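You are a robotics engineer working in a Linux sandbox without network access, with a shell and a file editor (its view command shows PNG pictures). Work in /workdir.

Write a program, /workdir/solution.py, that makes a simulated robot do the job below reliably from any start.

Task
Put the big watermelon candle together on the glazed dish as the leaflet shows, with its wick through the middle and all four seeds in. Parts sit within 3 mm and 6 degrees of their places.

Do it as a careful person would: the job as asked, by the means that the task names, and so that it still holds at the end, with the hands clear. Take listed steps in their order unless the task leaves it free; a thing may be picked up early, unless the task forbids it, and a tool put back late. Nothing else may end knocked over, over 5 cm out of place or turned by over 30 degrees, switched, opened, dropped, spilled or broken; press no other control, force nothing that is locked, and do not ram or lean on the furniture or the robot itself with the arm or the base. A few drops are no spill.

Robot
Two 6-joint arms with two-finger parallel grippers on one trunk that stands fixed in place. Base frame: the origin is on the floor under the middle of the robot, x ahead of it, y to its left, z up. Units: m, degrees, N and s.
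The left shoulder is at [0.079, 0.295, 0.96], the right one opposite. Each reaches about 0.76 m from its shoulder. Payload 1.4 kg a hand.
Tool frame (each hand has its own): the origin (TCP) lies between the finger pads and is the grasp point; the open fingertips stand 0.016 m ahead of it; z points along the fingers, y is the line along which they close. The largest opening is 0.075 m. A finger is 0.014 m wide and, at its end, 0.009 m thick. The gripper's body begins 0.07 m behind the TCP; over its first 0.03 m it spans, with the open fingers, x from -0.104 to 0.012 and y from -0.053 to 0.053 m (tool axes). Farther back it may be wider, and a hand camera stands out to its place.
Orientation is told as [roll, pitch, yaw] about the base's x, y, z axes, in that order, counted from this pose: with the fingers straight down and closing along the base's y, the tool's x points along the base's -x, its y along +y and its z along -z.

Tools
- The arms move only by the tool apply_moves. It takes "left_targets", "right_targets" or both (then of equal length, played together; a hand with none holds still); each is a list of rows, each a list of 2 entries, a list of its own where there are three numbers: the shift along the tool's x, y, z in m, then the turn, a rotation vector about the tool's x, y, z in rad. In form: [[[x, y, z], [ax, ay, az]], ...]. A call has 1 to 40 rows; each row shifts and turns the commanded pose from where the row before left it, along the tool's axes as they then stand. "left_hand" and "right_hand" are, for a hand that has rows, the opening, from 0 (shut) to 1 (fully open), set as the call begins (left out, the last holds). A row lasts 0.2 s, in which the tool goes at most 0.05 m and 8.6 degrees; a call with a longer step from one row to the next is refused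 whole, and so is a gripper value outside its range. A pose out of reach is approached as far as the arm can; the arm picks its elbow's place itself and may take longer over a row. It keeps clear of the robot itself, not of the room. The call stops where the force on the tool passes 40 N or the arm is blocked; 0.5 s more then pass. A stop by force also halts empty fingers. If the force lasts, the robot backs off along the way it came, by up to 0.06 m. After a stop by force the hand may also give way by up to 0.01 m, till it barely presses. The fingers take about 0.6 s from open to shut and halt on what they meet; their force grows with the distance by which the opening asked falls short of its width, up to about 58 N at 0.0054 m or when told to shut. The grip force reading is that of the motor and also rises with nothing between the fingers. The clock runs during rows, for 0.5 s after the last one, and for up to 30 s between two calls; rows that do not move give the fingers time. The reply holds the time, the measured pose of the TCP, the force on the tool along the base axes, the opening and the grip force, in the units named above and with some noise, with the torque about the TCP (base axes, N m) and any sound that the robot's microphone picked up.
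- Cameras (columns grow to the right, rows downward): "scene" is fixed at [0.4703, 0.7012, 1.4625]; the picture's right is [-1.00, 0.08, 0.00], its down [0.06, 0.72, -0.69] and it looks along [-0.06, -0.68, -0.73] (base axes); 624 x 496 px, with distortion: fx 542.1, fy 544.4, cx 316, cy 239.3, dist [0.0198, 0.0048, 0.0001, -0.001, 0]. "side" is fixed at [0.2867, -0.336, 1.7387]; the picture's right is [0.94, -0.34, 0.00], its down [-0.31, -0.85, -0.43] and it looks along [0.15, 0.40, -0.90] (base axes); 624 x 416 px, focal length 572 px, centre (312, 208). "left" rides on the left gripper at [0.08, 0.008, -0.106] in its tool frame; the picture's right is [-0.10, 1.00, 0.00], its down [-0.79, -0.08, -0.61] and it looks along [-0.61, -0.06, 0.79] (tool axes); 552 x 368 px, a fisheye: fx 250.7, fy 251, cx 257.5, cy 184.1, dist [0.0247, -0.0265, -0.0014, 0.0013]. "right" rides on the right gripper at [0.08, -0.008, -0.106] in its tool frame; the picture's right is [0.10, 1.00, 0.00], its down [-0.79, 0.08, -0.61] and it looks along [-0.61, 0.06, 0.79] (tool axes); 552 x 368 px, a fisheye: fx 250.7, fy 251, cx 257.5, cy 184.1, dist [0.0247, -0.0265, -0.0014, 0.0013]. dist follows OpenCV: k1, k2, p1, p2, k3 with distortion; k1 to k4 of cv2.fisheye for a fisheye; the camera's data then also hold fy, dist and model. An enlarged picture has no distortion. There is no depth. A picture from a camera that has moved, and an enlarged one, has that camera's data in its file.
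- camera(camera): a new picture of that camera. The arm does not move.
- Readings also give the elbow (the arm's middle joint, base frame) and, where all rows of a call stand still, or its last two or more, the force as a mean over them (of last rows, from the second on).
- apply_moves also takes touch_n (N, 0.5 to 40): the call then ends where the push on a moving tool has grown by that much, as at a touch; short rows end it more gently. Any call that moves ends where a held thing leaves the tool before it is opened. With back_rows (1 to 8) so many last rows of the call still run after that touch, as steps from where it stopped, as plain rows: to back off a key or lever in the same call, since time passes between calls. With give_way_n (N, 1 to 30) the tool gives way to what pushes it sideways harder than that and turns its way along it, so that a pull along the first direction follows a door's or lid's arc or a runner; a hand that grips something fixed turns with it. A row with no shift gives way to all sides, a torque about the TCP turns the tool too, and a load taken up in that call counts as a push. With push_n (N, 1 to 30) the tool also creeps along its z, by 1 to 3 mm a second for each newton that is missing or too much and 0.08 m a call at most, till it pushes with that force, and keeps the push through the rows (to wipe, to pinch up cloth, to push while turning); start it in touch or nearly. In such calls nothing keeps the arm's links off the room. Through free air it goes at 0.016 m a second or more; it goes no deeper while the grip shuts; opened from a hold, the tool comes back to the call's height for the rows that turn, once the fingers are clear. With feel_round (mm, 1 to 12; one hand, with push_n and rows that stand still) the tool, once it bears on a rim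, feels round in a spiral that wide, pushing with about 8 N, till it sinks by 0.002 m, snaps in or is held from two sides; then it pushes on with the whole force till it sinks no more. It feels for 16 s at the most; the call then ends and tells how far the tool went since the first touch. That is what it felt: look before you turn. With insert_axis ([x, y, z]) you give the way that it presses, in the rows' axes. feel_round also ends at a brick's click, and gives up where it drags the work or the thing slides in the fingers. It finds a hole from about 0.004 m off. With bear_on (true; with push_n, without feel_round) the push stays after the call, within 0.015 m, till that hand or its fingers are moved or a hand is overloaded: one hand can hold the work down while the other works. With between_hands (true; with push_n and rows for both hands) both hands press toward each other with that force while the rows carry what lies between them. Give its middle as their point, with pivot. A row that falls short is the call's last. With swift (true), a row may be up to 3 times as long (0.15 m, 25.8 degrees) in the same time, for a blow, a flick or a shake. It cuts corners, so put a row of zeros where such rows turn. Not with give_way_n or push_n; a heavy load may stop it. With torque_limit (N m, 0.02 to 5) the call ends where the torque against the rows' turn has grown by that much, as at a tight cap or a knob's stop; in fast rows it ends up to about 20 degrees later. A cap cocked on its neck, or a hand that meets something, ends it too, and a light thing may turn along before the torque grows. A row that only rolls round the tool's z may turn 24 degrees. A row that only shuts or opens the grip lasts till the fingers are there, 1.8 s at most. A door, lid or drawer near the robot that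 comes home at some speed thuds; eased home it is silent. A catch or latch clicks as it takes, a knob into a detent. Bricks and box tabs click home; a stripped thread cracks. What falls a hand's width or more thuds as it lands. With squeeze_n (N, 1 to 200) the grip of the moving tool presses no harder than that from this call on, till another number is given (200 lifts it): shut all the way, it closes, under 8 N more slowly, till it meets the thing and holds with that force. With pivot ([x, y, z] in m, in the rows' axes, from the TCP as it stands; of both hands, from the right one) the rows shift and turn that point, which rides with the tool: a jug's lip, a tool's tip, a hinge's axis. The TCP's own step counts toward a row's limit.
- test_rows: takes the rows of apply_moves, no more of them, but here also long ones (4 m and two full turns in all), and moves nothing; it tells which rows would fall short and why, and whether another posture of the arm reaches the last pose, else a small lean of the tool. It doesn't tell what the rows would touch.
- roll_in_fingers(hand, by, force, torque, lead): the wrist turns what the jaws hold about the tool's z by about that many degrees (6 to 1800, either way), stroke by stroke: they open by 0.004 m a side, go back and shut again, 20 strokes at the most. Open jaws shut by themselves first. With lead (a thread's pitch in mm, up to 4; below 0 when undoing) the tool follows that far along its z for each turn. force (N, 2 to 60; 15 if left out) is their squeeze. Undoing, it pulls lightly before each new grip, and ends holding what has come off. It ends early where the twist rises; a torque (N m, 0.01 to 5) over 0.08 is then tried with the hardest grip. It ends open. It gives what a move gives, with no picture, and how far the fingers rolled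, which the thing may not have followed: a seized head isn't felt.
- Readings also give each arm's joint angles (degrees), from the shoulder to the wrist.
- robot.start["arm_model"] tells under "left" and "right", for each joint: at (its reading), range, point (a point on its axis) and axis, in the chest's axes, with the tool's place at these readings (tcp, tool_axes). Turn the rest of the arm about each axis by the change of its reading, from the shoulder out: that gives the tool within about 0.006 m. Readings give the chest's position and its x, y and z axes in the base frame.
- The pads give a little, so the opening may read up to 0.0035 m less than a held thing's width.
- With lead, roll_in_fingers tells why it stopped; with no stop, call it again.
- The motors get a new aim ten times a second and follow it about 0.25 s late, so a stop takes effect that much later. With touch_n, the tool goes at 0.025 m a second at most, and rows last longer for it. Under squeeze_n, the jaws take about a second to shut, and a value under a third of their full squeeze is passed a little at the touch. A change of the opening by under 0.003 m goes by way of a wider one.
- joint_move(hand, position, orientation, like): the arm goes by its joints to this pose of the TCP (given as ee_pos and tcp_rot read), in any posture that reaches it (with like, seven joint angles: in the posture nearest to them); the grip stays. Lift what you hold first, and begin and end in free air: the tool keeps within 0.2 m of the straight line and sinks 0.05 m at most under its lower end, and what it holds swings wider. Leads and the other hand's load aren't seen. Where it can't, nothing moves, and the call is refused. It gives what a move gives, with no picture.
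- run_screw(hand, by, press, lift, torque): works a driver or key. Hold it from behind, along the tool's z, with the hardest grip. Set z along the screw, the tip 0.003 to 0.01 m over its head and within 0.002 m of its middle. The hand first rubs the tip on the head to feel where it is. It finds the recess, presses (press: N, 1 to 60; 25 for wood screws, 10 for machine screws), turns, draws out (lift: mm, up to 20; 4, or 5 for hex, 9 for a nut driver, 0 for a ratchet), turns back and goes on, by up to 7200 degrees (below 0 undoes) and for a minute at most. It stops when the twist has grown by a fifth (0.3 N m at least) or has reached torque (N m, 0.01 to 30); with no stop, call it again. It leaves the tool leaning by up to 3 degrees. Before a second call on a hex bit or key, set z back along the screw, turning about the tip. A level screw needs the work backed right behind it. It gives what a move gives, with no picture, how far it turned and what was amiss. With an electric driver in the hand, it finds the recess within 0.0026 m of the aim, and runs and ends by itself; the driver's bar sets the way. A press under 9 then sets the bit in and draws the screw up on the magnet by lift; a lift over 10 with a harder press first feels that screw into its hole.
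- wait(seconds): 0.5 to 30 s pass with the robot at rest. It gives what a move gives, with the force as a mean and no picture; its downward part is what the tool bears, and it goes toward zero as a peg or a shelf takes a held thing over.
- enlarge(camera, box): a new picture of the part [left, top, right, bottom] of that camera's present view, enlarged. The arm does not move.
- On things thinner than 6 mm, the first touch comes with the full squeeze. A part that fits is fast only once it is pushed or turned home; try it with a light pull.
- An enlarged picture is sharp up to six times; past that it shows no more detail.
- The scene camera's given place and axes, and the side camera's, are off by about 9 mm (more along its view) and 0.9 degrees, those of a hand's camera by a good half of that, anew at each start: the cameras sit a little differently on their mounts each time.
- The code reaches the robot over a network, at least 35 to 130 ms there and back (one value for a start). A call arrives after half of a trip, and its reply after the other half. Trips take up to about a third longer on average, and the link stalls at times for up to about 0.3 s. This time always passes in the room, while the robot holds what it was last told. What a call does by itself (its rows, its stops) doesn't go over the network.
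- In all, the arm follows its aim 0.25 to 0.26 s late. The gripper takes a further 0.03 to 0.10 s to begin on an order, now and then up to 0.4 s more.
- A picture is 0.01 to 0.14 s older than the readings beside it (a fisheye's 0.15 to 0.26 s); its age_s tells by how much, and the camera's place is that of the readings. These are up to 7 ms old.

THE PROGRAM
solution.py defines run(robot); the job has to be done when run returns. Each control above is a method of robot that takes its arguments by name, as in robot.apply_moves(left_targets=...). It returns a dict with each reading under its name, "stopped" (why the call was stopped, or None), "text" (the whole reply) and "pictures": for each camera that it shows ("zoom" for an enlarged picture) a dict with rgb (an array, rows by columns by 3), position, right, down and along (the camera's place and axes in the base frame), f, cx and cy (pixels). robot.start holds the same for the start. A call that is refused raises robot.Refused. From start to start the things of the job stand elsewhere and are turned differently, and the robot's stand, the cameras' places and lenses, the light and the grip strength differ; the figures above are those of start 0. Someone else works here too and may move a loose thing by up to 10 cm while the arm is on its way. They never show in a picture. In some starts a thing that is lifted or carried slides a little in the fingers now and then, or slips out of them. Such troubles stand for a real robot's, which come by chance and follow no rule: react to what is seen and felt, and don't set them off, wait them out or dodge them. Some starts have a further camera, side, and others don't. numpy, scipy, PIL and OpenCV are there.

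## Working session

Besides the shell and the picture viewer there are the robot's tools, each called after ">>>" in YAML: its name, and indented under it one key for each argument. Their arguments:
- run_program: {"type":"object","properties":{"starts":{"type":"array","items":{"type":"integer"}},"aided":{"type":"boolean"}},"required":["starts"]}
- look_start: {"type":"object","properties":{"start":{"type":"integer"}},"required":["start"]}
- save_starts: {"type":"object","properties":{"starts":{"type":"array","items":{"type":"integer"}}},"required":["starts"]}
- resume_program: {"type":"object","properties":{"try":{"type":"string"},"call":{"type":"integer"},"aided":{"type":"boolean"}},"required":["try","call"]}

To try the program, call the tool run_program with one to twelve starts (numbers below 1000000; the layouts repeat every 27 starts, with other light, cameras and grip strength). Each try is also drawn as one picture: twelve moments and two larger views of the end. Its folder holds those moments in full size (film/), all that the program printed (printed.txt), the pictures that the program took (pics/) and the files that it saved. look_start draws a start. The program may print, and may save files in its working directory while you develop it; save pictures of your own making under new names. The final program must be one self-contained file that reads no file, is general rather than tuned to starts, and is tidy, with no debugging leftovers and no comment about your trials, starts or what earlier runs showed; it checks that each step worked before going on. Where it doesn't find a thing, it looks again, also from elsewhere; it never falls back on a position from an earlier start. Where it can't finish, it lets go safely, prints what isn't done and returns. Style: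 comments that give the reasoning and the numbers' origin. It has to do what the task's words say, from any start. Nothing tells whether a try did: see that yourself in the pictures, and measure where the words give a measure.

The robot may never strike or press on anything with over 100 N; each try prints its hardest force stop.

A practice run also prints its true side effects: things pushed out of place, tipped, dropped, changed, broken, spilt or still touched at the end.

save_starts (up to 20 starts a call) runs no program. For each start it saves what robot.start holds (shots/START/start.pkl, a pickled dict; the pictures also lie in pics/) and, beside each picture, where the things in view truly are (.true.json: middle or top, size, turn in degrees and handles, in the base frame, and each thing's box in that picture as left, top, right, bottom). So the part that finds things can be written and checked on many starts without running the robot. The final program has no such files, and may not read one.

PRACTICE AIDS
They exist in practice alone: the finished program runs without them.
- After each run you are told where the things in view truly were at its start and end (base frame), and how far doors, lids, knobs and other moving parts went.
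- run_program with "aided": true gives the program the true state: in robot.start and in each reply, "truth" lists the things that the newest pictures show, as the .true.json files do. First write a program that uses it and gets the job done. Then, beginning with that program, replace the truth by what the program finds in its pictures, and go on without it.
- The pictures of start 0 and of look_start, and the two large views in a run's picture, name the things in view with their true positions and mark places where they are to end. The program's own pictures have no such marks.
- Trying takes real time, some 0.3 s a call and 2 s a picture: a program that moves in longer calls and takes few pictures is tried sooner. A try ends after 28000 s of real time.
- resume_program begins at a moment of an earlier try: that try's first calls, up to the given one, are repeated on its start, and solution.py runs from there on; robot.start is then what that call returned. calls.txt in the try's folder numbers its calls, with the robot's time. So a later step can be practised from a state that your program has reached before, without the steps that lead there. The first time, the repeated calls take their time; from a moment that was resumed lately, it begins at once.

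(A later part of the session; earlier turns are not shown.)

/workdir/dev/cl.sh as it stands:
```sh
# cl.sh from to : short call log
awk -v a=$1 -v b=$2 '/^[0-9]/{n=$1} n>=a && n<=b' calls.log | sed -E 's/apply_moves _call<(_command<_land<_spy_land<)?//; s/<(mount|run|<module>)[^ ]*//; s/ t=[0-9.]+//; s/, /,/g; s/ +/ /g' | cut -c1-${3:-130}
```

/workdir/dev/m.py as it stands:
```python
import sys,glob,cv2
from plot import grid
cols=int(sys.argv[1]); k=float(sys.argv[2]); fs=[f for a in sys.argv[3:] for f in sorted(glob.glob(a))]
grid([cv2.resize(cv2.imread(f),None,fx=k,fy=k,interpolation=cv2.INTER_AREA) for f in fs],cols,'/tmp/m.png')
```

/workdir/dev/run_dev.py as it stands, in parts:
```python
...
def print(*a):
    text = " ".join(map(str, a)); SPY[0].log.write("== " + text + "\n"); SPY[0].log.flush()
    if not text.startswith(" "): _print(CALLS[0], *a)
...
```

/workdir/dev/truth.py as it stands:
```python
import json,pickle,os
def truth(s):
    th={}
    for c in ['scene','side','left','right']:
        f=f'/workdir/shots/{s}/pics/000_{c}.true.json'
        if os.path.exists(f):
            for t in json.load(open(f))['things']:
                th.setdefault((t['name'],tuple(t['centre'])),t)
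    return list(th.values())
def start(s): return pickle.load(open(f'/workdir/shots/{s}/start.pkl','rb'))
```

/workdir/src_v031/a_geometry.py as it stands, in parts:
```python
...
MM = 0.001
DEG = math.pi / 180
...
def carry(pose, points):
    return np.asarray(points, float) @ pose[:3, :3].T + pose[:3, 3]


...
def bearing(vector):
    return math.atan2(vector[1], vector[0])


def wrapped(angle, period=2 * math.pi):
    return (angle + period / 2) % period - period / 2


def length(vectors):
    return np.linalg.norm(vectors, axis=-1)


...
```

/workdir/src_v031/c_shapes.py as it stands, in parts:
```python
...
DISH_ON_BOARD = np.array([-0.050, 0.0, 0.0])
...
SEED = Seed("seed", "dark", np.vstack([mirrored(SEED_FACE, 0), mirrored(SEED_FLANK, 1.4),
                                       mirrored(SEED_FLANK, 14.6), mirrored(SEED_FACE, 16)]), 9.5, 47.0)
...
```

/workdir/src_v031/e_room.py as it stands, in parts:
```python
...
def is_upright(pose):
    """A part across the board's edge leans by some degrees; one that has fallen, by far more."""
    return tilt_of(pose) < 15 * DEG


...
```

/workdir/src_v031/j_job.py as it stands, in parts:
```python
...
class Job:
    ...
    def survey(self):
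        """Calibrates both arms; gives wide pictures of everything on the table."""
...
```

View /tmp/m.png

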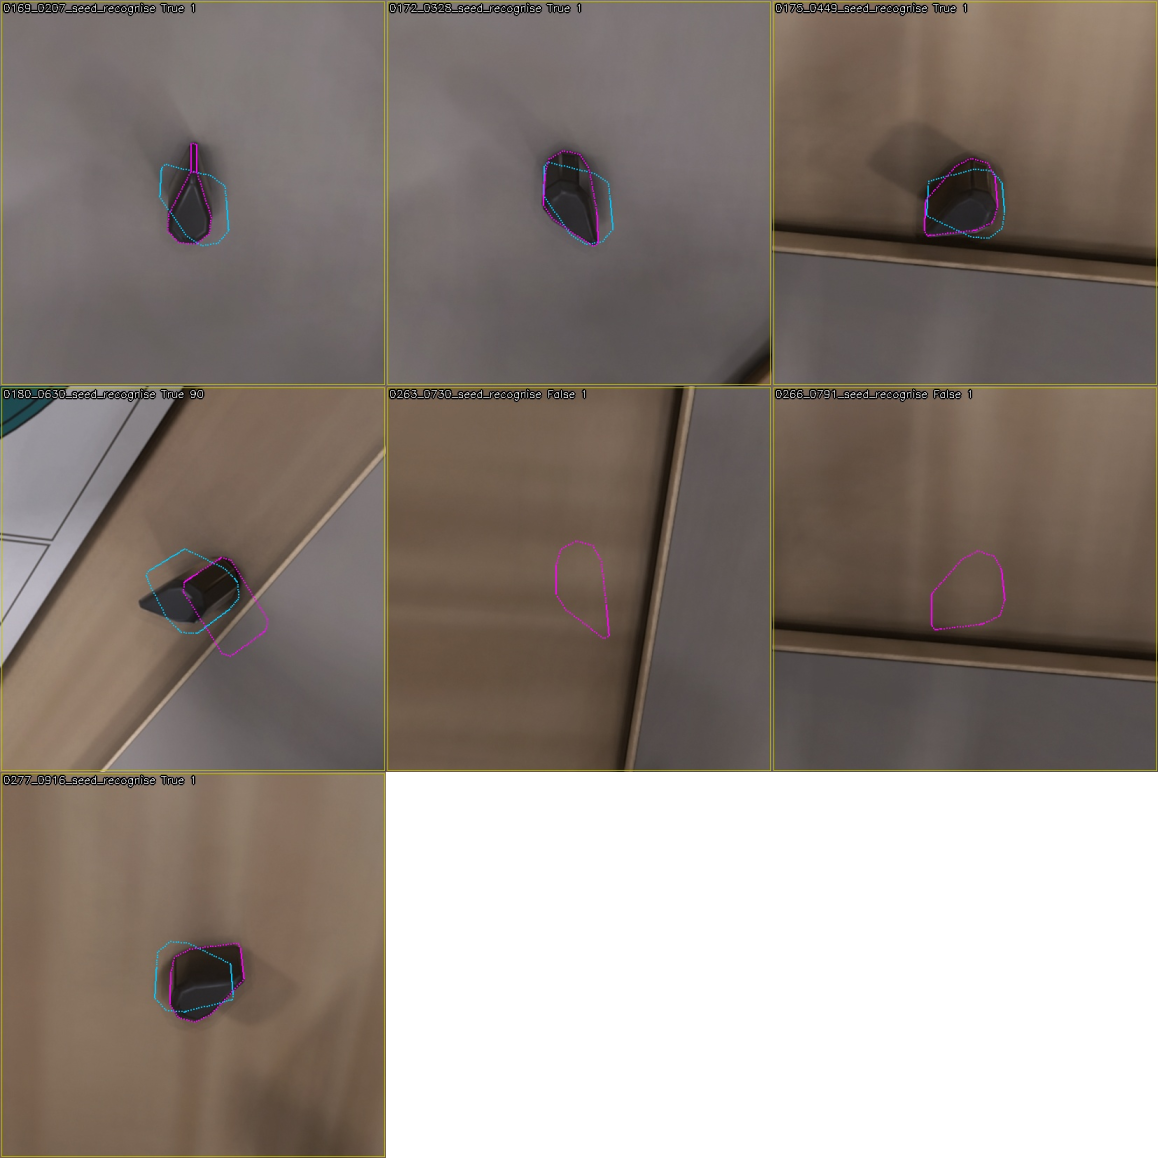

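```bash
cd /workdir/runs/032_start38; grep "^0180" fits.log | sort -k4 -n -r | head -12 | cut -c1-150; echo; grep "^0180" fits.log | head -26 | cut -c1-150; sed -n '/^class Fit/,$p' ../../src/b_vision.py
```

```text
0180_0525_seed__best_guess recognise sup 0.77 n 116 moved [ 6.1  1.8 -0.1  0.2  0.7 -9.5] at [594.5 -83.6 738.9]
0180_0524_seed__best_guess recognise sup 0.77 n 116 moved [ 6.1  1.8 -0.1  0.2  0.7 20.5] at [594.5 -83.6 738.9]
0180_0612_seed__best_guess recognise sup 0.76 n 68 moved [ 0.3  1.6  0.  -0.2 -0.1 15.1] at [596.9 -81.6 737.3]
0180_0613_seed__best_guess recognise sup 0.75 n 69 moved [ -0.8  -2.3  -0.    0.    0.3 -15. ] at [596.9 -81.5 737.3]
0180_0499_seed__best_guess recognise sup 0.75 n 56 moved [ -5.7   2.2  -0.   -0.1  -2.1 -23.7] at [582.3 -76.  737.3]
0180_0505_seed__best_guess recognise sup 0.70 n 70 moved [ -7.3  -3.5  -0.   -1.6  -0.5 -18. ] at [596.8 -81.7 737.3]
0180_0618_seed__best_guess recognise sup 0.69 n 68 moved [-1.3 -2.1  0.  -0.3  0.2 14.8] at [581.4 -77.3 737.3]
0180_0534_seed__best_guess recognise sup 0.68 n 66 moved [ 0.2 -0.3 -0.   0.1 -0.1 -3.1] at [588.7 -85.7 739. ]
0180_0504_seed__best_guess recognise sup 0.68 n 68 moved [-6.2  0.5 -0.  -1.5 -0.2 12.9] at [596.7 -81.7 737.3]
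0180_0511_seed__best_guess recognise sup 0.67 n 66 moved [  0.3  -1.4  -0.1   0.2  -0.  -27. ] at [589.9 -80.6 729.9]
0180_0541_seed__best_guess recognise sup 0.66 n 70 moved [ -0.    0.6   0.    0.6  -0.  -15.4] at [597.6 -78.6 733.2]
0180_0533_seed__best_guess recognise sup 0.66 n 67 moved [ 0.2 -0.3 -0.   0.1 -0.1 27.1] at [588.7 -85.7 739. ]

0180_0451_seed__best_guess recognise sup 0.62 n 129 moved [ 0.5  1.   0.  -0.5  0.6 52.1] at [596.5 -77.2 730. ]
0180_0452_seed__best_guess recognise sup 0.64 n 129 moved [ 0.5  1.   0.  -0.6  0.3 22.2] at [596.6 -77.2 730. ]
0180_0453_seed__best_guess recognise sup 0.64 n 129 moved [ 0.5  1.   0.  -0.7  0.3 -7.7] at [596.5 -77.2 730. ]
0180_0454_seed__best_guess recognise sup 0.61 n 129 moved [  0.7   1.    0.   -0.9  -0.7 -39.2] at [596.7 -77.2 730. ]
0180_0455_seed__best_guess recognise sup 0.43 n 125 moved [ -1.    1.1  -0.   -0.3  -1.  -35.4] at [595.1 -77.1 730. ]
0180_0456_seed__best_guess recognise sup 0.34 n 120 moved [ -3.1   0.9  -0.    0.1   0.6 -36. ] at [592.9 -77.3 730. ]
0180_0457_seed__best_guess recognise sup 0.45 n 110 moved [-3.  -2.5 -0.   0.4  1.1 57.1] at [593.  -80.7 730. ]
0180_0458_seed__best_guess recognise sup 0.29 n 129 moved [-1.5 -0.7  0.  -0.1 -0.7 26.2] at [594.5 -78.8 730. ]
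0180_0459_seed__best_guess recognise sup 0.45 n 125 moved [-2.2 -2.8 -0.1 -0.4 -0.6  2.2] at [593.8 -80.9 729.9]
0180_0460_seed__best_guess recognise sup 0.22 n 129 moved [-1.7 -4.8  0.1 -0.1 -0.1 -3.8] at [594.3 -83.  730.1]
0180_0461_seed__best_guess recognise sup 0.23 n 129 moved [ -1.5  -4.5   0.1  -0.   -0.1 -34. ] at [594.5 -82.7 730.1]
0180_0462_seed__best_guess recognise sup 0.39 n 125 moved [  0.   -3.3  -0.   -0.2  -0.7 -48.6] at [596.  -81.5 730. ]
0180_0463_seed__best_guess recognise sup 0.42 n 72 moved [ -4.1   7.    0.1   0.2   0.8 -26.9] at [583.9 -71.2 733.2]
0180_0464_seed__best_guess recognise sup 0.35 n 95 moved [-0.   2.4 -0.   0.   0.4  0.9] at [589.1 -79.7 733.1]
0180_0465_seed__best_guess recognise sup 0.32 n 93 moved [ -2.6   4.3   0.   -0.9  -0.1 -15.3] at [589.4 -80.8 733.2]
0180_0466_seed__best_guess recognise sup 0.44 n 78 moved [ -6.7   4.1  -0.    0.3  -0.6 -24.4] at [589.3 -82.1 733.1]
0180_0467_seed__best_guess recognise sup 0.65 n 71 moved [-2.4  6.5  0.1  0.8 -0.4 44.4] at [597.6 -78.6 733.2]
0180_0468_seed__best_guess recognise sup 0.61 n 57 moved [-5.3  3.5  0.   0.7  1.  14.6] at [597.7 -78.6 733.2]
0180_0469_seed__best_guess recognise sup 0.66 n 70 moved [ -6.4  -0.4   0.    0.6  -0.  -15.4] at [597.6 -78.6 733.2]
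0180_0470_seed__best_guess recognise sup 0.33 n 82 moved [-7.3  6.1 -0.  -0.5 -0.7 35. ] at [595.6 -68.  733.1]
0180_0471_seed__best_guess recognise sup 0.38 n 82 moved [-4.5  3.2 -0.  -0.4 -0.7  5.3] at [595.6 -68.  733.1]
0180_0472_seed__best_guess recognise sup 0.33 n 83 moved [ -0.6   2.1  -0.   -0.3  -0.6 -23.8] at [595.5 -68.  733.1]
0180_0473_seed__best_guess recognise sup 0.39 n 88 moved [  2.7   3.5  -0.    0.5   0.6 -36.6] at [594.7 -67.7 733.1]
0180_0474_seed__best_guess recognise sup 0.43 n 72 moved [-5.2  3.   0.1  0.2  0.7  2.9] at [583.9 -71.1 733.2]
0180_0475_seed__best_guess recognise sup 0.50 n 70 moved [ -4.6   5.3   0.    0.9   1.1 -26. ] at [583.4 -72.8 734. ]
0180_0476_seed__best_guess recognise sup 0.40 n 95 moved [-0.3  1.2 -0.  -0.  -0.4  3.4] at [588.8 -80.9 733.9]
class Fit:
    """Moves a model from a guessed pose till its edges lie on those in the pictures.

    edges(eye) gives the model's edges as seen from a point of its own frame. The spread (six
    standard deviations or a covariance, as for nudged) says how far the guess may be off, and
    the reach how far to search at first, in metres.
    """

    EDGE_ERROR = 0.35  # pixels: what is left of an edge's place after a good fit
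    INDEPENDENT = 40   # neighbouring points err alike: a picture counts as so many at the most
    SIZE_ERROR = 0.15 * MM  # a model seems too large or small by so much, at its outline

    def __init__(self, pictures, edges, guess, spread, reach):
        spread = np.asarray(spread, float)
        prior = np.diag(spread ** -2.0) if spread.ndim == 1 else np.linalg.inv(spread)
        self.pose, self.information = guess, np.zeros((6, 6))
        self.support, self.seen = 0.0, 0
        self.covariance = np.linalg.inv(prior)
        first = edges(carry(inverse(guess), pictures[0].eye))
        if not first:
            return
        scale = pictures[0].scale_at(carry(guess, first[0].points.mean(0)))
        least = max(2.5, 0.55 * MM * scale)  # the models are true to about a quarter of this
        reach = max(least, reach * scale)
        rounds = math.ceil(math.log(reach / least) / math.log(1.5)) + 1
        for pixels in list(np.geomspace(reach, least, rounds)) + [least]:
            matches = []
            for picture in pictures:
                eye = carry(inverse(self.pose), picture.eye)
                found = [find_edges(picture, self.pose, edge, pixels) for edge in edges(eye)]
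                if found:
                    matches.append((picture, *(np.concatenate(a) for a in zip(*found))))
            self.seen = sum(len(match[1]) for match in matches)
            matches = [match for match in matches if len(match[1])]
            if self.seen < 6:
                self.support = 0.0
                return
            for softness in (0.6, 0.35, 0.24):
                self._step(matches, guess, prior, softness * pixels)
        self.covariance = np.linalg.inv(self.information + prior)

    def _step(self, matches, guess, prior, softness):
        """One Gauss-Newton step; points farther off than the softness count less and less."""
        self.information, pull, agreeing = np.zeros((6, 6)), np.zeros(6), 0
        for picture, points, normals, places, found in matches:
            points = carry(self.pose, points)
            pixels = picture.pixels(points)
            misses = np.sum((places - pixels) * normals, 1)
            slopes = np.stack([np.sum((picture.pixels(points + 1e-5 * axis) - pixels) * normals, 1)
                               for axis in np.eye(3)], 1) / 1e-5
            spokes = points - points.mean(0)
            size = length(spokes).mean() + 1e-9
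            growth = np.sum(slopes * spokes, 1) / size
            slopes = np.hstack([slopes, np.cross(points - self.pose[:3, 3], slopes)])
            weights = found / (1 + (misses / softness) ** 2)
            weights *= (min(1.0, self.INDEPENDENT / max(1, len(points)))
                        / (self.EDGE_ERROR * softness / 0.6) ** 2)
            # What a slightly wrong size explains as well is not put down to the distance.
            weighed = slopes.T * weights
            weighed -= (np.outer(weighed @ growth, growth * weights)
                        / (growth ** 2 @ weights + self.SIZE_ERROR ** -2))
            self.information += weighed @ slopes
            pull += weighed @ misses
            # The big parts' edges are chamfered, and the light may pick out either side of that.
            chamfer = min(0.005 * size, 0.2 * MM) * picture.scale_at(points.mean(0))
            agreeing += np.sum(found & (np.abs(misses) < 2 * softness + chamfer))
        self.support = agreeing / self.seen
        step = np.linalg.solve(self.information + prior, pull + prior @ gap(self.pose, guess))
        self.pose = nudged(self.pose, step)


def support_of(fit):
    """The share of the model's points in view that lie on an edge of the picture."""
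    return fit.support
```

```bash
cd /workdir; sed -n '1,/^class Fit/p' src/b_vision.py
```

```text
# ---------------------------------------------------------------------------------------------
# Pictures
# ---------------------------------------------------------------------------------------------

def ramp(value, low, high):
    return np.clip((value - low) / (high - low), 0.0, 1.0)


def tone(colours, name):
    """How much colours look like a material, from 0 to 1.

    The colours are relative to the grey board's, which takes out the camera's cast and the
    light's strength. Hues are judged by ratios, so that shade does not change them. Each ramp
    lies between the material's value and that of the things it is seen against.
    """
    r, g, b = (colours[..., i] + 0.1 for i in range(3))  # the 0.1 calms the grain in dark pixels
    if name == "red":
        return ramp(r / g, 1.35, 1.9)
    if name == "green":
        return np.minimum(ramp(g / r, 1.04, 1.4), ramp(g / b, 0.92, 1.08))
    if name == "teal":
        return ramp(np.minimum(g, b) / r, 1.08, 1.5)
    if name == "wood":
        return ramp(r / b, 1.05, 1.55)
    if name == "grey":
        return 1 - ramp(r / b, 1.0, 1.55)
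    if name == "lit red":
        return ramp(r, 0.5, 2.0)
    if name == "pale":
        return ramp(np.log(g), -0.9, 0.9)
    if name == "steel":  # bright and a little blue
        return ramp(np.log(b) + 1.5 * np.clip(np.log(b / r), -0.05, 0.2), -0.9, 1.1)
    return 1 - ramp(np.maximum(np.maximum(r, g), b), 0.3, 1.2)  # dark


def camera_pose(data):
    """Where a picture's camera is read to be."""
    u, _, vt = np.linalg.svd(np.column_stack([data["right"], data["down"], data["along"]]))
    pose = shift(*data["position"])
    pose[:3, :3] = u @ vt
    return pose


def sample(image, pixels):
    """The image's values at pixel places (a pixel's middle lies at its index + 0.5)."""
    flat = np.clip(pixels.reshape(-1, 2), -9, 9999).astype(np.float32) - 0.5
    rows = np.resize(flat, (len(flat) // 1024 + 1, 1024, 2))  # remap takes no very long rows
    values = cv2.remap(image, rows, None, cv2.INTER_LINEAR, borderMode=cv2.BORDER_REPLICATE)
    return values.reshape(-1, *image.shape[2:])[:len(flat)].reshape(pixels.shape[:-1]
                                                                     + image.shape[2:])


class Picture:
    """A hand camera's picture, fisheye or enlarged, with the camera's pose."""

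    def __init__(self, data, pose, grey):
        self.colours = (data["rgb"] / grey).astype(np.float32)
        self.burnt = (data["rgb"][..., 1] > 245).astype(np.uint8)
        self.pose = pose
        self.focal = np.array([data["f"], data.get("fy", data["f"])], float)
        self.centre = np.array([data["cx"], data["cy"]], float)
        self.lens = np.array(data["dist"], float) if data.get("model") == "fisheye" else None
        self.size = np.array(self.colours.shape[1::-1])
        self.hidden = np.ones(self.colours.shape[:2], np.uint8)  # 1 where there is nothing to see
        self.hidden[2:-2, 2:-2] = 0
        if self.lens is not None:
            # The fisheye's picture ends in a black ring, some 63 degrees from its axis.
            v, u = np.indices(self.hidden.shape)
            self.hidden[np.hypot(u - self.centre[0], v - self.centre[1]) > 1.05 * data["f"]] = 1

    @property
    def eye(self):
        return self.pose[:3, 3]

    def _bent(self, angle):
        return angle * (1 + angle ** 2 * np.polyval(self.lens[::-1], angle ** 2))

    def pixels(self, points):
        local = (np.asarray(points, float) - self.eye) @ self.pose[:3, :3]
        if self.lens is None:
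            scale = 1 / np.maximum(local[..., 2], 1e-4)
        else:
            off_axis = length(local[..., :2]) + 1e-12
            angle = np.minimum(np.arctan2(off_axis, local[..., 2]), 1.5)
            scale = self._bent(angle) / off_axis
        return local[..., :2] * scale[..., None] * self.focal + self.centre

    def rays(self, pixels):
        flat = (np.asarray(pixels, float) - self.centre) / self.focal
        depth = np.ones(flat.shape[:-1])
        if self.lens is not None:
            angle = bent = length(flat) + 1e-12
            for _ in range(8):
                angle = angle * bent / self._bent(angle)
            depth = bent / np.tan(angle)
        return unit(np.concatenate([flat, depth[..., None]], -1)) @ self.pose[:3, :3].T

    def on_level(self, pixels, height):
        rays = self.rays(pixels)
        return self.eye + rays * ((height - self.eye[2]) / np.minimum(rays[..., 2], -0.02))[..., None]

    def scale_at(self, point):
        """Pixels per metre."""
        return self.focal[0] / length(point - self.eye)

    def sees(self, pixels):
        return sample(self.hidden, pixels) == 0

    def silhouette(self, points, margin=0):
        """A mask of the points' convex hull, grown by the margin in pixels."""
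        mask = np.zeros_like(self.hidden)
        corners = np.clip(self.pixels(points) - 0.5, -3000, 3000) * 8
        hull = cv2.convexHull(corners.astype(np.int32))
        cv2.fillConvexPoly(mask, hull, 1, cv2.LINE_8, 3)
        if margin >= 1:
            cv2.polylines(mask, [hull], True, 1, int(2 * margin), cv2.LINE_8, 3)
        return mask

    def without(self, solids, margin=1.0 * MM):
        """The same picture with convex solids blanked out, each with a margin around it."""
        rest = Picture.__new__(Picture)
        rest.__dict__.update(self.__dict__, hidden=self.hidden.copy())
        for points in solids:
            if ((points - self.eye) @ self.pose[:3, 2]).min() > 0.01 or self.lens is not None:
                rest.hidden |= self.silhouette(points, 1 + margin * self.scale_at(points.mean(0)))
        return rest


# ---------------------------------------------------------------------------------------------
# Fitting a model's edges to pictures
# ---------------------------------------------------------------------------------------------

class Edge:
    """Points along a model's edge; the material lies on the side away from 'outward'."""

    def __init__(self, corners, inside, material, spacing, closed=True):
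        corners = np.asarray(corners, float)
        if closed:
            corners = np.vstack([corners, corners[:1]])
        sides = np.diff(corners, axis=0)
        ends = np.cumsum(length(sides))
        places = np.arange(spacing / 2, ends[-1], spacing)
        side = np.searchsorted(ends, places)
        self.along = unit(sides)[side]
        self.points = corners[side + 1] - self.along * (ends[side] - places)[:, None]
        self.outward = unit(self.points - inside)
        self.material = material

    def only(self, keep):
        self.points, self.along, self.outward = (a[keep] for a in (self.points, self.along,
                                                                   self.outward))
        return self

    def moved(self, pose):
        self.points = carry(pose, self.points)
        self.along, self.outward = (way @ pose[:3, :3].T for way in (self.along, self.outward))
        return self

    def around_hollow(self):
        self.outward = -self.outward
        return self


def outline(points, eye, material, spacing):
    """The edge of a convex solid as seen from the eye."""
    middle = points.mean(0)
    ahead = unit(middle - eye)
    across = np.linalg.svd(ahead[None])[2][1:]
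    flat = (points - eye) @ across.T / ((points - eye) @ ahead)[:, None]
    hull = cv2.convexHull(flat.astype(np.float32), returnPoints=False)[:, 0]
    return Edge(points[hull], middle, material, spacing)


def find_edges(picture, pose, edge, reach):
    """Searches across a model's edge, within reach pixels, for the step out of its material.

    Gives the model's points in view, their normals in the picture, the pixels found and whether
    a step was there at all.
    """
    pixels = picture.pixels(carry(pose, edge.points))
    along, outward = (picture.pixels(carry(pose, edge.points + 1e-4 * way)) - pixels
                      for way in (edge.along, edge.outward))
    normals = unit(along)[:, ::-1] * [1, -1]
    normals *= np.sign(np.sum(normals * outward, 1))[:, None]
    stride = max(0.5, reach / 12)
    steps = np.arange(-math.ceil(reach / stride) - 2, math.ceil(reach / stride) + 3) * stride
    # Three parallel lines, averaged, take out most of the grain.
    lines = (pixels[:, None, None] + steps[:, None] * normals[:, None, None]
             + np.array([-1.2, 0, 1.2])[:, None, None] * unit(along)[:, None, None])
    free = picture.sees(lines[:, 1])
    keep = free[:, len(steps) // 2]
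    if not keep.any():
        return edge.points[keep], normals[keep], pixels[keep], keep[keep]
    profile = sample(picture.colours, lines[keep]).mean(1)
    free = free[keep]
    # The drop of the material's tone tells which step is meant. The plain change of colour,
    # which blur does not shift to either side, tells where exactly it lies.
    match = tone(profile, edge.material)
    drop = (match[:, :-4] - match[:, 4:]) * (free[:, :-4] & free[:, 4:])
    if edge.material == "pale":  # in shade a pale thing may be the darker side
        drop = np.maximum(drop, -0.5 * drop)
    change = length(profile[:, 3:-1] - profile[:, 1:-3]) + length(profile[:, 4:] - profile[:, :-4])
    middle = steps[2:-2]
    score = np.sqrt(np.maximum(drop, 0) * change) * (1 - 0.4 * (middle / reach) ** 2)
    rows = np.arange(len(score))
    best = np.clip(score.argmax(1), 2, len(middle) - 3)
    found = drop[rows, best] > 0.03
    best += np.stack([change[rows, best + k] for k in (-1, 0, 1)]).argmax(0) - 1
    before, at, after = (change[rows, best + k] for k in (-1, 0, 1))
    fine = np.clip((after - before) / np.maximum(4 * at - 2 * before - 2 * after, 1e-6), -1, 1)
    places = pixels[keep] + (middle[best] + fine * stride)[:, None] * normals[keep]
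    # Where both sides of an edge are burnt out to white, its absence says nothing.
    counts = found | (sample(picture.burnt, pixels[keep] + normals[keep]) == 0)
    return edge.points[keep][counts], normals[keep][counts], places[counts], found[counts]


class Fit:
```

```bash
cd /workdir/dev; cat > rs.py <<'EOF'
from lib import *
import os
rows=[]
for R in sorted(glob.glob('/workdir/runs/02[5-9]*')+glob.glob('/workdir/runs/03[1-9]*')):
    if not os.path.exists(R+'/survey.pkl'): continue
    S=pickle.load(open(R+'/survey.pkl','rb'))
    dd=[t['centre'] for t in S['truth'] if 'dish' in t['name']]
    if not dd: continue
    d=S['board']+DISH_ON_BOARD-dd[0]; d[2]=0
    log=[l.split() for l in open(R+'/fits.log')]
    for f in sorted(glob.glob(R+'/fit_*seed_recognise.pkl')):
        F=pickle.load(open(f,'rb')); call=os.path.basename(f)[4:8]
        if not F['ok'] or not F['truth']: continue
        sup=[(float(l[3]),int(l[5])) for l in log if l[0].startswith(call) and len(l)>5 and 'seed' in l[0]]
        mid=carry(F['pose'],SEED.middle)
        T=[t for t in F['truth'] if 'seed' in t['name']]
        if not T: continue
        t=min(T,key=lambda t:length(np.array(t['centre'])+d-mid))
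        e=(np.array(t['centre'])+d-mid)/MM
        up=is_upright(F['pose']); tup=t['tilt']<20 or t['tilt']>160
        yaw=wrapped(bearing(F['pose'][:,0])/DEG-t['yaw']-180,360) if up and tup else 0
        bad=(up!=tup) or abs(yaw)>12 or length(e)>6
        rows.append((max(sup)[0],bad,os.path.basename(R),call,up,tup,round(yaw),e.round(1)))
print(len(rows), np.histogram([r[0] for r in rows],[0.6,.7,.75,.8,.85,.9,.95,1.01])[0], np.histogram([r[0] for r in rows if r[1]],[0.6,.7,.75,.8,.85,.9,.95,1.01])[0])
for r in rows:
    if r[1]: print(r)
EOF
OMP_NUM_THREADS=1 python3 rs.py
```

```text
182 [ 2 18 19 31 16 35 61] [1 8 3 2 3 0 0]
(0.86, True, '026_start22', '0319', True, False, 0, array([ 0.5, -4.3, -5. ]))
(0.72, True, '028_start22', '0396', True, True, 137, array([-12.2, 273.9,  70.1]))
(0.71, True, '028_start22', '0413', True, True, 132, array([-11.6, 273.5,  70.1]))
(0.69, True, '028_start22', '0430', True, True, 135, array([-10.4, 275.1,  70.2]))
(0.7, True, '028_start22', '0451', True, True, 132, array([-11. , 273.3,  70.1]))
(0.74, True, '028_start22', '0470', True, True, 137, array([-10. , 268.9,  70.3]))
(0.71, True, '028_start22', '0519', True, True, 132, array([-11. , 228.4,  70.1]))
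(0.71, True, '028_start22', '0536', True, True, 132, array([-11.3, 227.7,  70.1]))
(0.73, True, '028_start22', '0553', True, True, 134, array([-11.3, 229.5,  70.2]))
(0.79, True, '028_start22', '0599', True, True, 138, array([-10. , 269.9,  70.3]))
(0.88, True, '031_start10', '0252', True, True, -40, array([-3.3, -7.2,  9. ]))
(0.83, True, '031_start10', '0422', True, True, -36, array([-4. , -5.6,  9. ]))
(0.89, True, '031_start10', '0437', True, True, -42, array([-3.1, -7.4,  9. ]))
(0.82, True, '031_start10', '0481', True, True, 174, array([ 1.7, -2.7, -0.1]))
(0.79, True, '031_start11', '0217', False, True, 0, array([8.7, 1.3, 0.6]))
(0.77, True, '032_start38', '0180', False, True, 0, array([8.5, 1.7, 0.7]))
(0.7, True, '032_start41', '0212', True, True, -70, array([-4.9,  0.5,  0. ]))
```

```bash
cd /workdir/runs/032_start49; grep "^== " calls.log | sed -n '16,70p' | cut -c1-110 | grep -v "==   \(seed\|heart\|wick\) "; sh ../../dev/cl.sh 436 470 130 | grep -v "^ turn"
```

```text
==   short 1.2 [-1.1  0.4  1.2  0.7  1.3 -0.4]
== move seed
==   short 7.1 [ 0.   1.   7.1 -0.9  0.3  1.2]
==   short 6.7 [ 1.2  1.4  7.2 -0.8  0.9  0.6]
==   short 5.0 [ 0.1 -0.1  5.7 -1.2  1.3  0.8]
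== the seed stops 5 mm short of its place
== move seed
== move seed
== the seed has turned in the fingers
== move seed
==   short 0.5 [-1.8  2.   0.5  1.9  1.8 -0.8]
== move seed
== move seed
==   short 0.7 [-0.4  0.5  0.7  0.8  1.9 -1.3]
== move seed
== move seed
== the left arm was stopped: stopped in row 2 (left hand): the held thing left the tool; the commanded pose is
== move seed
== move seed
== the seed has turned in the fingers
== move seed
==   short 2.4 [-0.6 -0.6  2.4  0.6  0.8 -0.4]
== left: []
436 glide<_travel left n=10 p=[0.4066,-0.0714,0.7702] F=[0.9,-1.2,-0.2] w=0.0132 g=30.2 
437 step<reaches left n=12 p=[0.4069,-0.072,0.7612] F=[-0.5,0.7,0.0] w=0.0132 g=30.6 
438 sink<sink_till_borne left n=10 p=[0.4059,-0.0708,0.7568] F=[0.2,1.2,1.4] w=0.0132 g=30.7 
439 sink<sink_till_borne left n=10 p=[0.4072,-0.0721,0.7564] F=[-2.2,1.1,1.4] w=0.0132 g=30.1 
440 open_to<withdraw<let_go<put_down<move_one left n=3 p=[0.4073,-0.0721,0.7566] F=[-0.5,0.8,1.3] w=0.0224 g=0.0 
441 step<rise left n=14 p=[0.4086,-0.0722,0.779] F=[1.1,-1.5,0.3] w=0.0224 g=0.1 
442 open_to<views<examine<bring_map_up_to_date<advance left n=3 p=[0.4086,-0.0721,0.7789] F=[-0.3,-1.3,0.0] w=0.0749 g=0.2 
443 glide<_travel left n=11 p=[0.3477,-0.004,0.7929] F=[0.1,-0.7,-0.1] w=0.0749 g=0.0 
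444 glide<_travel left n=18 p=[0.3714,-0.0359,0.809] F=[-0.4,0.8,-0.2] w=0.0749 g=0.1 
445 glide<_travel left n=10 p=[0.3979,-0.0664,0.8088] F=[1.9,-1.3,0.3] w=0.0749 g=0.0 
446 camera look<look<examine<bring_map_up_to_date<advance<_spy_advance 
447 enlarge zoom<examine<bring_map_up_to_date<advance<_spy_advance<build 
== move seed
448 joint_move take_aim<take<move_one<_spy_move<advance<_spy_advance 
449 open_to<take<move_one<_spy_move<advance left n=3 p=[0.3979,-0.0665,0.809] F=[-0.1,0.9,0.8] w=0.0298 g=0.0 
450 glide<_travel left n=14 p=[0.4019,-0.0676,0.7931] F=[-1.0,0.3,0.1] w=0.0298 g=0.1 
451 glide<_travel left n=7 p=[0.4012,-0.0675,0.7769] F=[-0.3,-0.4,-0.6] w=0.0298 g=0.0 
452 camera look<look<_close_in<take<move_one<_spy_move 
453 enlarge zoom<_close_in<take<move_one<_spy_move<advance 
454 step<settle left n=15 p=[0.3992,-0.068,0.7778] F=[1.1,-0.3,-0.7] w=0.0298 g=0.1 
455 step<settle left n=16 p=[0.3999,-0.0685,0.7581] F=[-1.4,0.5,-0.3] w=0.0298 g=0.1 
456 enlarge zoom<_close_in<take<move_one<_spy_move<advance 
457 sink<sink_till_borne left n=9 p=[0.3996,-0.0687,0.7578] F=[-2.1,1.3,2.3] w=0.0298 g=0.2 
458 open_to<take<move_one<_spy_move<advance left n=3 p=[0.3988,-0.069,0.7602] F=[0.4,-0.7,-0.7] w=0.0 g=2.4 stopped in row 2 (left
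== the left arm was stopped: stopped in row 2 (left hand): the held thing left the tool; the commanded pose is now the measured on
459 joint_move take_aim<recover<advance<_spy_advance<build 
460 open_to<withdraw<recover<advance<_spy_advance left n=3 p=[0.3987,-0.069,0.7602] F=[0.0,0.7,-0.2] w=0.0098 g=0.1 
461 step<rise left n=13 p=[0.3995,-0.0694,0.7775] F=[1.5,-0.5,-0.1] w=0.0098 g=0.0 
462 joint_move take_aim<recover<advance<_spy_advance<build 
== move seed
463 joint_move take_aim<take<move_one<_spy_move<advance<_spy_advance 
464 open_to<take<move_one<_spy_move<advance right n=3 p=[0.2776,-0.3706,0.9991] F=[-1.1,-0.2,0.8] w=0.0303 g=0.1 
465 glide<_travel left n=9 p=[0.3733,-0.0402,0.7916] F=[-0.6,-0.2,-1.3] w=0.0098 g=0.1 
466 glide<_travel left n=25 p=[0.2781,0.3897,1.0026] F=[1.5,0.4,1.6] w=0.0098 g=0.0 
467 glide<_travel right n=22 p=[0.4008,-0.0707,0.7906] F=[-0.3,-0.3,0.4] w=0.0303 g=0.1 
468 glide<_travel right n=7 p=[0.3993,-0.0716,0.7753] F=[0.6,1.9,-1.2] w=0.0303 g=0.1 
469 camera look<look<_close_in<take<move_one<_spy_move 
470 enlarge zoom<_close_in<take<move_one<_spy_move<advance 
```

```bash
cd /workdir/runs/032_start41; grep "^== " calls.log | sed -n '16,70p' | cut -c1-110 | grep -v "==   \(seed\|heart\|wick\) "; ls fit_*seed* | grep jpg | tr '\n' ' '
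```

```text
== move seed
==   short 1.5 [-0.8 -1.1  1.5 -1.1  0.9  1.3]
== move seed
==   short 1.8 [-0.7  0.4  1.8  1.1  1.4 -0.6]
== move seed
== the seed is not where it was seen
== move seed
== the seed is not where it was seen
== move seed
==   short 2.0 [-0.6  0.1  2.  -0.6  1.2 -0.3]
== move seed
==   short 3.8 [-0.6  0.1  3.8 -1.4 -0.1 -1.1]
==   short 6.3 [ 0.2  0.5  6.3 -0.8  0.1 -0.3]
==   short 6.6 [-1.2 -0.6  6.6 -0.9  0.3 -1.5]
== the seed stops 7 mm short of its place
== move seed
==   short 2.1 [-1.  -1.   2.1 -1.   0.8  0.1]
== left: []
== TRUE rind 1.0 z0 t0 | pith 0.0 z0 t0 | wick 1.0 z0 t0 | heart 1.0 z0 t0 | seed 1.7 z0 t0 y1 | seed 1.8 z0 t
fit_0207_0137_seed_recognise.jpg fit_0212_0258_seed_recognise.jpg fit_0215_0379_seed_recognise.jpg fit_0218_0392_seed_recognise.jpg fit_0224_0394_seed__refit.jpg fit_0228_0395_seed__refit.jpg fit_0231_0398_seed_shift.jpg fit_0235_0398_seed_shift.jpg fit_0244_0402_seed_seated_fit.jpg fit_0252_0405_seed__refit.jpg fit_0254_0406_seed__refit.jpg fit_0257_0409_seed_shift.jpg fit_0261_0409_seed_shift.jpg fit_0278_0413_seed_seated_fit.jpg fit_0283_0418_seed_seated_fit.jpg fit_0290_0420_seed__refit.jpg fit_0290_0421_seed__refit.jpg fit_0290_0422_seed__refit.jpg fit_0290_0423_seed__refit.jpg fit_0290_0424_seed__refit.jpg fit_0290_0425_seed__refit.jpg fit_0298_0451_seed_recognise.jpg fit_0304_0453_seed__refit.jpg fit_0304_0454_seed__refit.jpg fit_0304_0455_seed__refit.jpg fit_0304_0456_seed__refit.jpg fit_0304_0457_seed__refit.jpg fit_0304_0458_seed__refit.jpg fit_0307_0459_seed__refit.jpg fit_0307_0460_seed__refit.jpg fit_0307_0461_seed__refit.jpg fit_0307_0462_seed__refit.jpg fit_0307_0463_seed__refit.jpg fit_0307_0464_seed__refit.jpg fit_0316_0489_seed_recognise.jpg fit_0322_0491_seed__refit.jpg fit_0324_0492_seed__refit.jpg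 fit_0324_0493_seed__refit.jpg fit_0324_0494_seed__refit.jpg fit_0324_0495_seed__refit.jpg fit_0324_0496_seed__refit.jpg fit_0324_0497_seed__refit.jpg fit_0327_0500_seed_shift.jpg fit_0331_0500_seed_shift.jpg fit_0338_0504_seed_seated_fit.jpg fit_0345_0506_seed__refit.jpg fit_0347_0507_seed__refit.jpg fit_0350_0510_seed_shift.jpg fit_0355_0510_seed_shift.jpg fit_0368_0511_seed_shift.jpg fit_0374_0512_seed_shift.jpg fit_0399_0521_seed_seated_fit.jpg fit_0399_0524_seed_seated_fit.jpg fit_0399_0527_seed_seated_fit.jpg fit_0403_0553_seed_recognise.jpg fit_0409_0556_seed__refit.jpg fit_0411_0557_seed__refit.jpg fit_0414_0560_seed_shift.jpg fit_0418_0560_seed_shift.jpg fit_0423_0564_seed_seated_fit.jpg fit_0431_0577_seed_seated_fit.jpg fit_0431_0580_seed_seated_fit.jpg fit_0431_0583_seed_seated_fit.jpg fit_0431_0586_seed_seated_fit.jpg 
```

```bash
cd /workdir/runs; ls 032_start49/fit_02[0-6]*shift.jpg 031_start7/fit_02[3-8]*shift.jpg 031_start12/fit_02[1-6]*shift.jpg; python3 ../dev/m.py 4 0.62 '032_start41/fit_03[5-7]*shift.jpg' '032_start49/fit_02[2-6]*shift.jpg' '031_start7/fit_02[4-8]*shift.jpg' '031_start12/fit_02[2-6]*shift.jpg'
```

```text
031_start12/fit_0211_0587_seed_shift.jpg
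031_start12/fit_0215_0587_seed_shift.jpg
031_start12/fit_0236_0607_seed_shift.jpg
031_start12/fit_0240_0607_seed_shift.jpg
031_start12/fit_0245_0608_seed_shift.jpg
031_start12/fit_0256_0609_seed_shift.jpg
031_start7/fit_0251_0210_seed_shift.jpg
031_start7/fit_0255_0210_seed_shift.jpg
031_start7/fit_0264_0211_seed_shift.jpg
031_start7/fit_0273_0212_seed_shift.jpg
032_start49/fit_0208_0366_seed_shift.jpg
032_start49/fit_0212_0366_seed_shift.jpg
032_start49/fit_0239_0376_seed_shift.jpg
032_start49/fit_0243_0376_seed_shift.jpg
032_start49/fit_0250_0377_seed_shift.jpg
032_start49/fit_0257_0378_seed_shift.jpg
```

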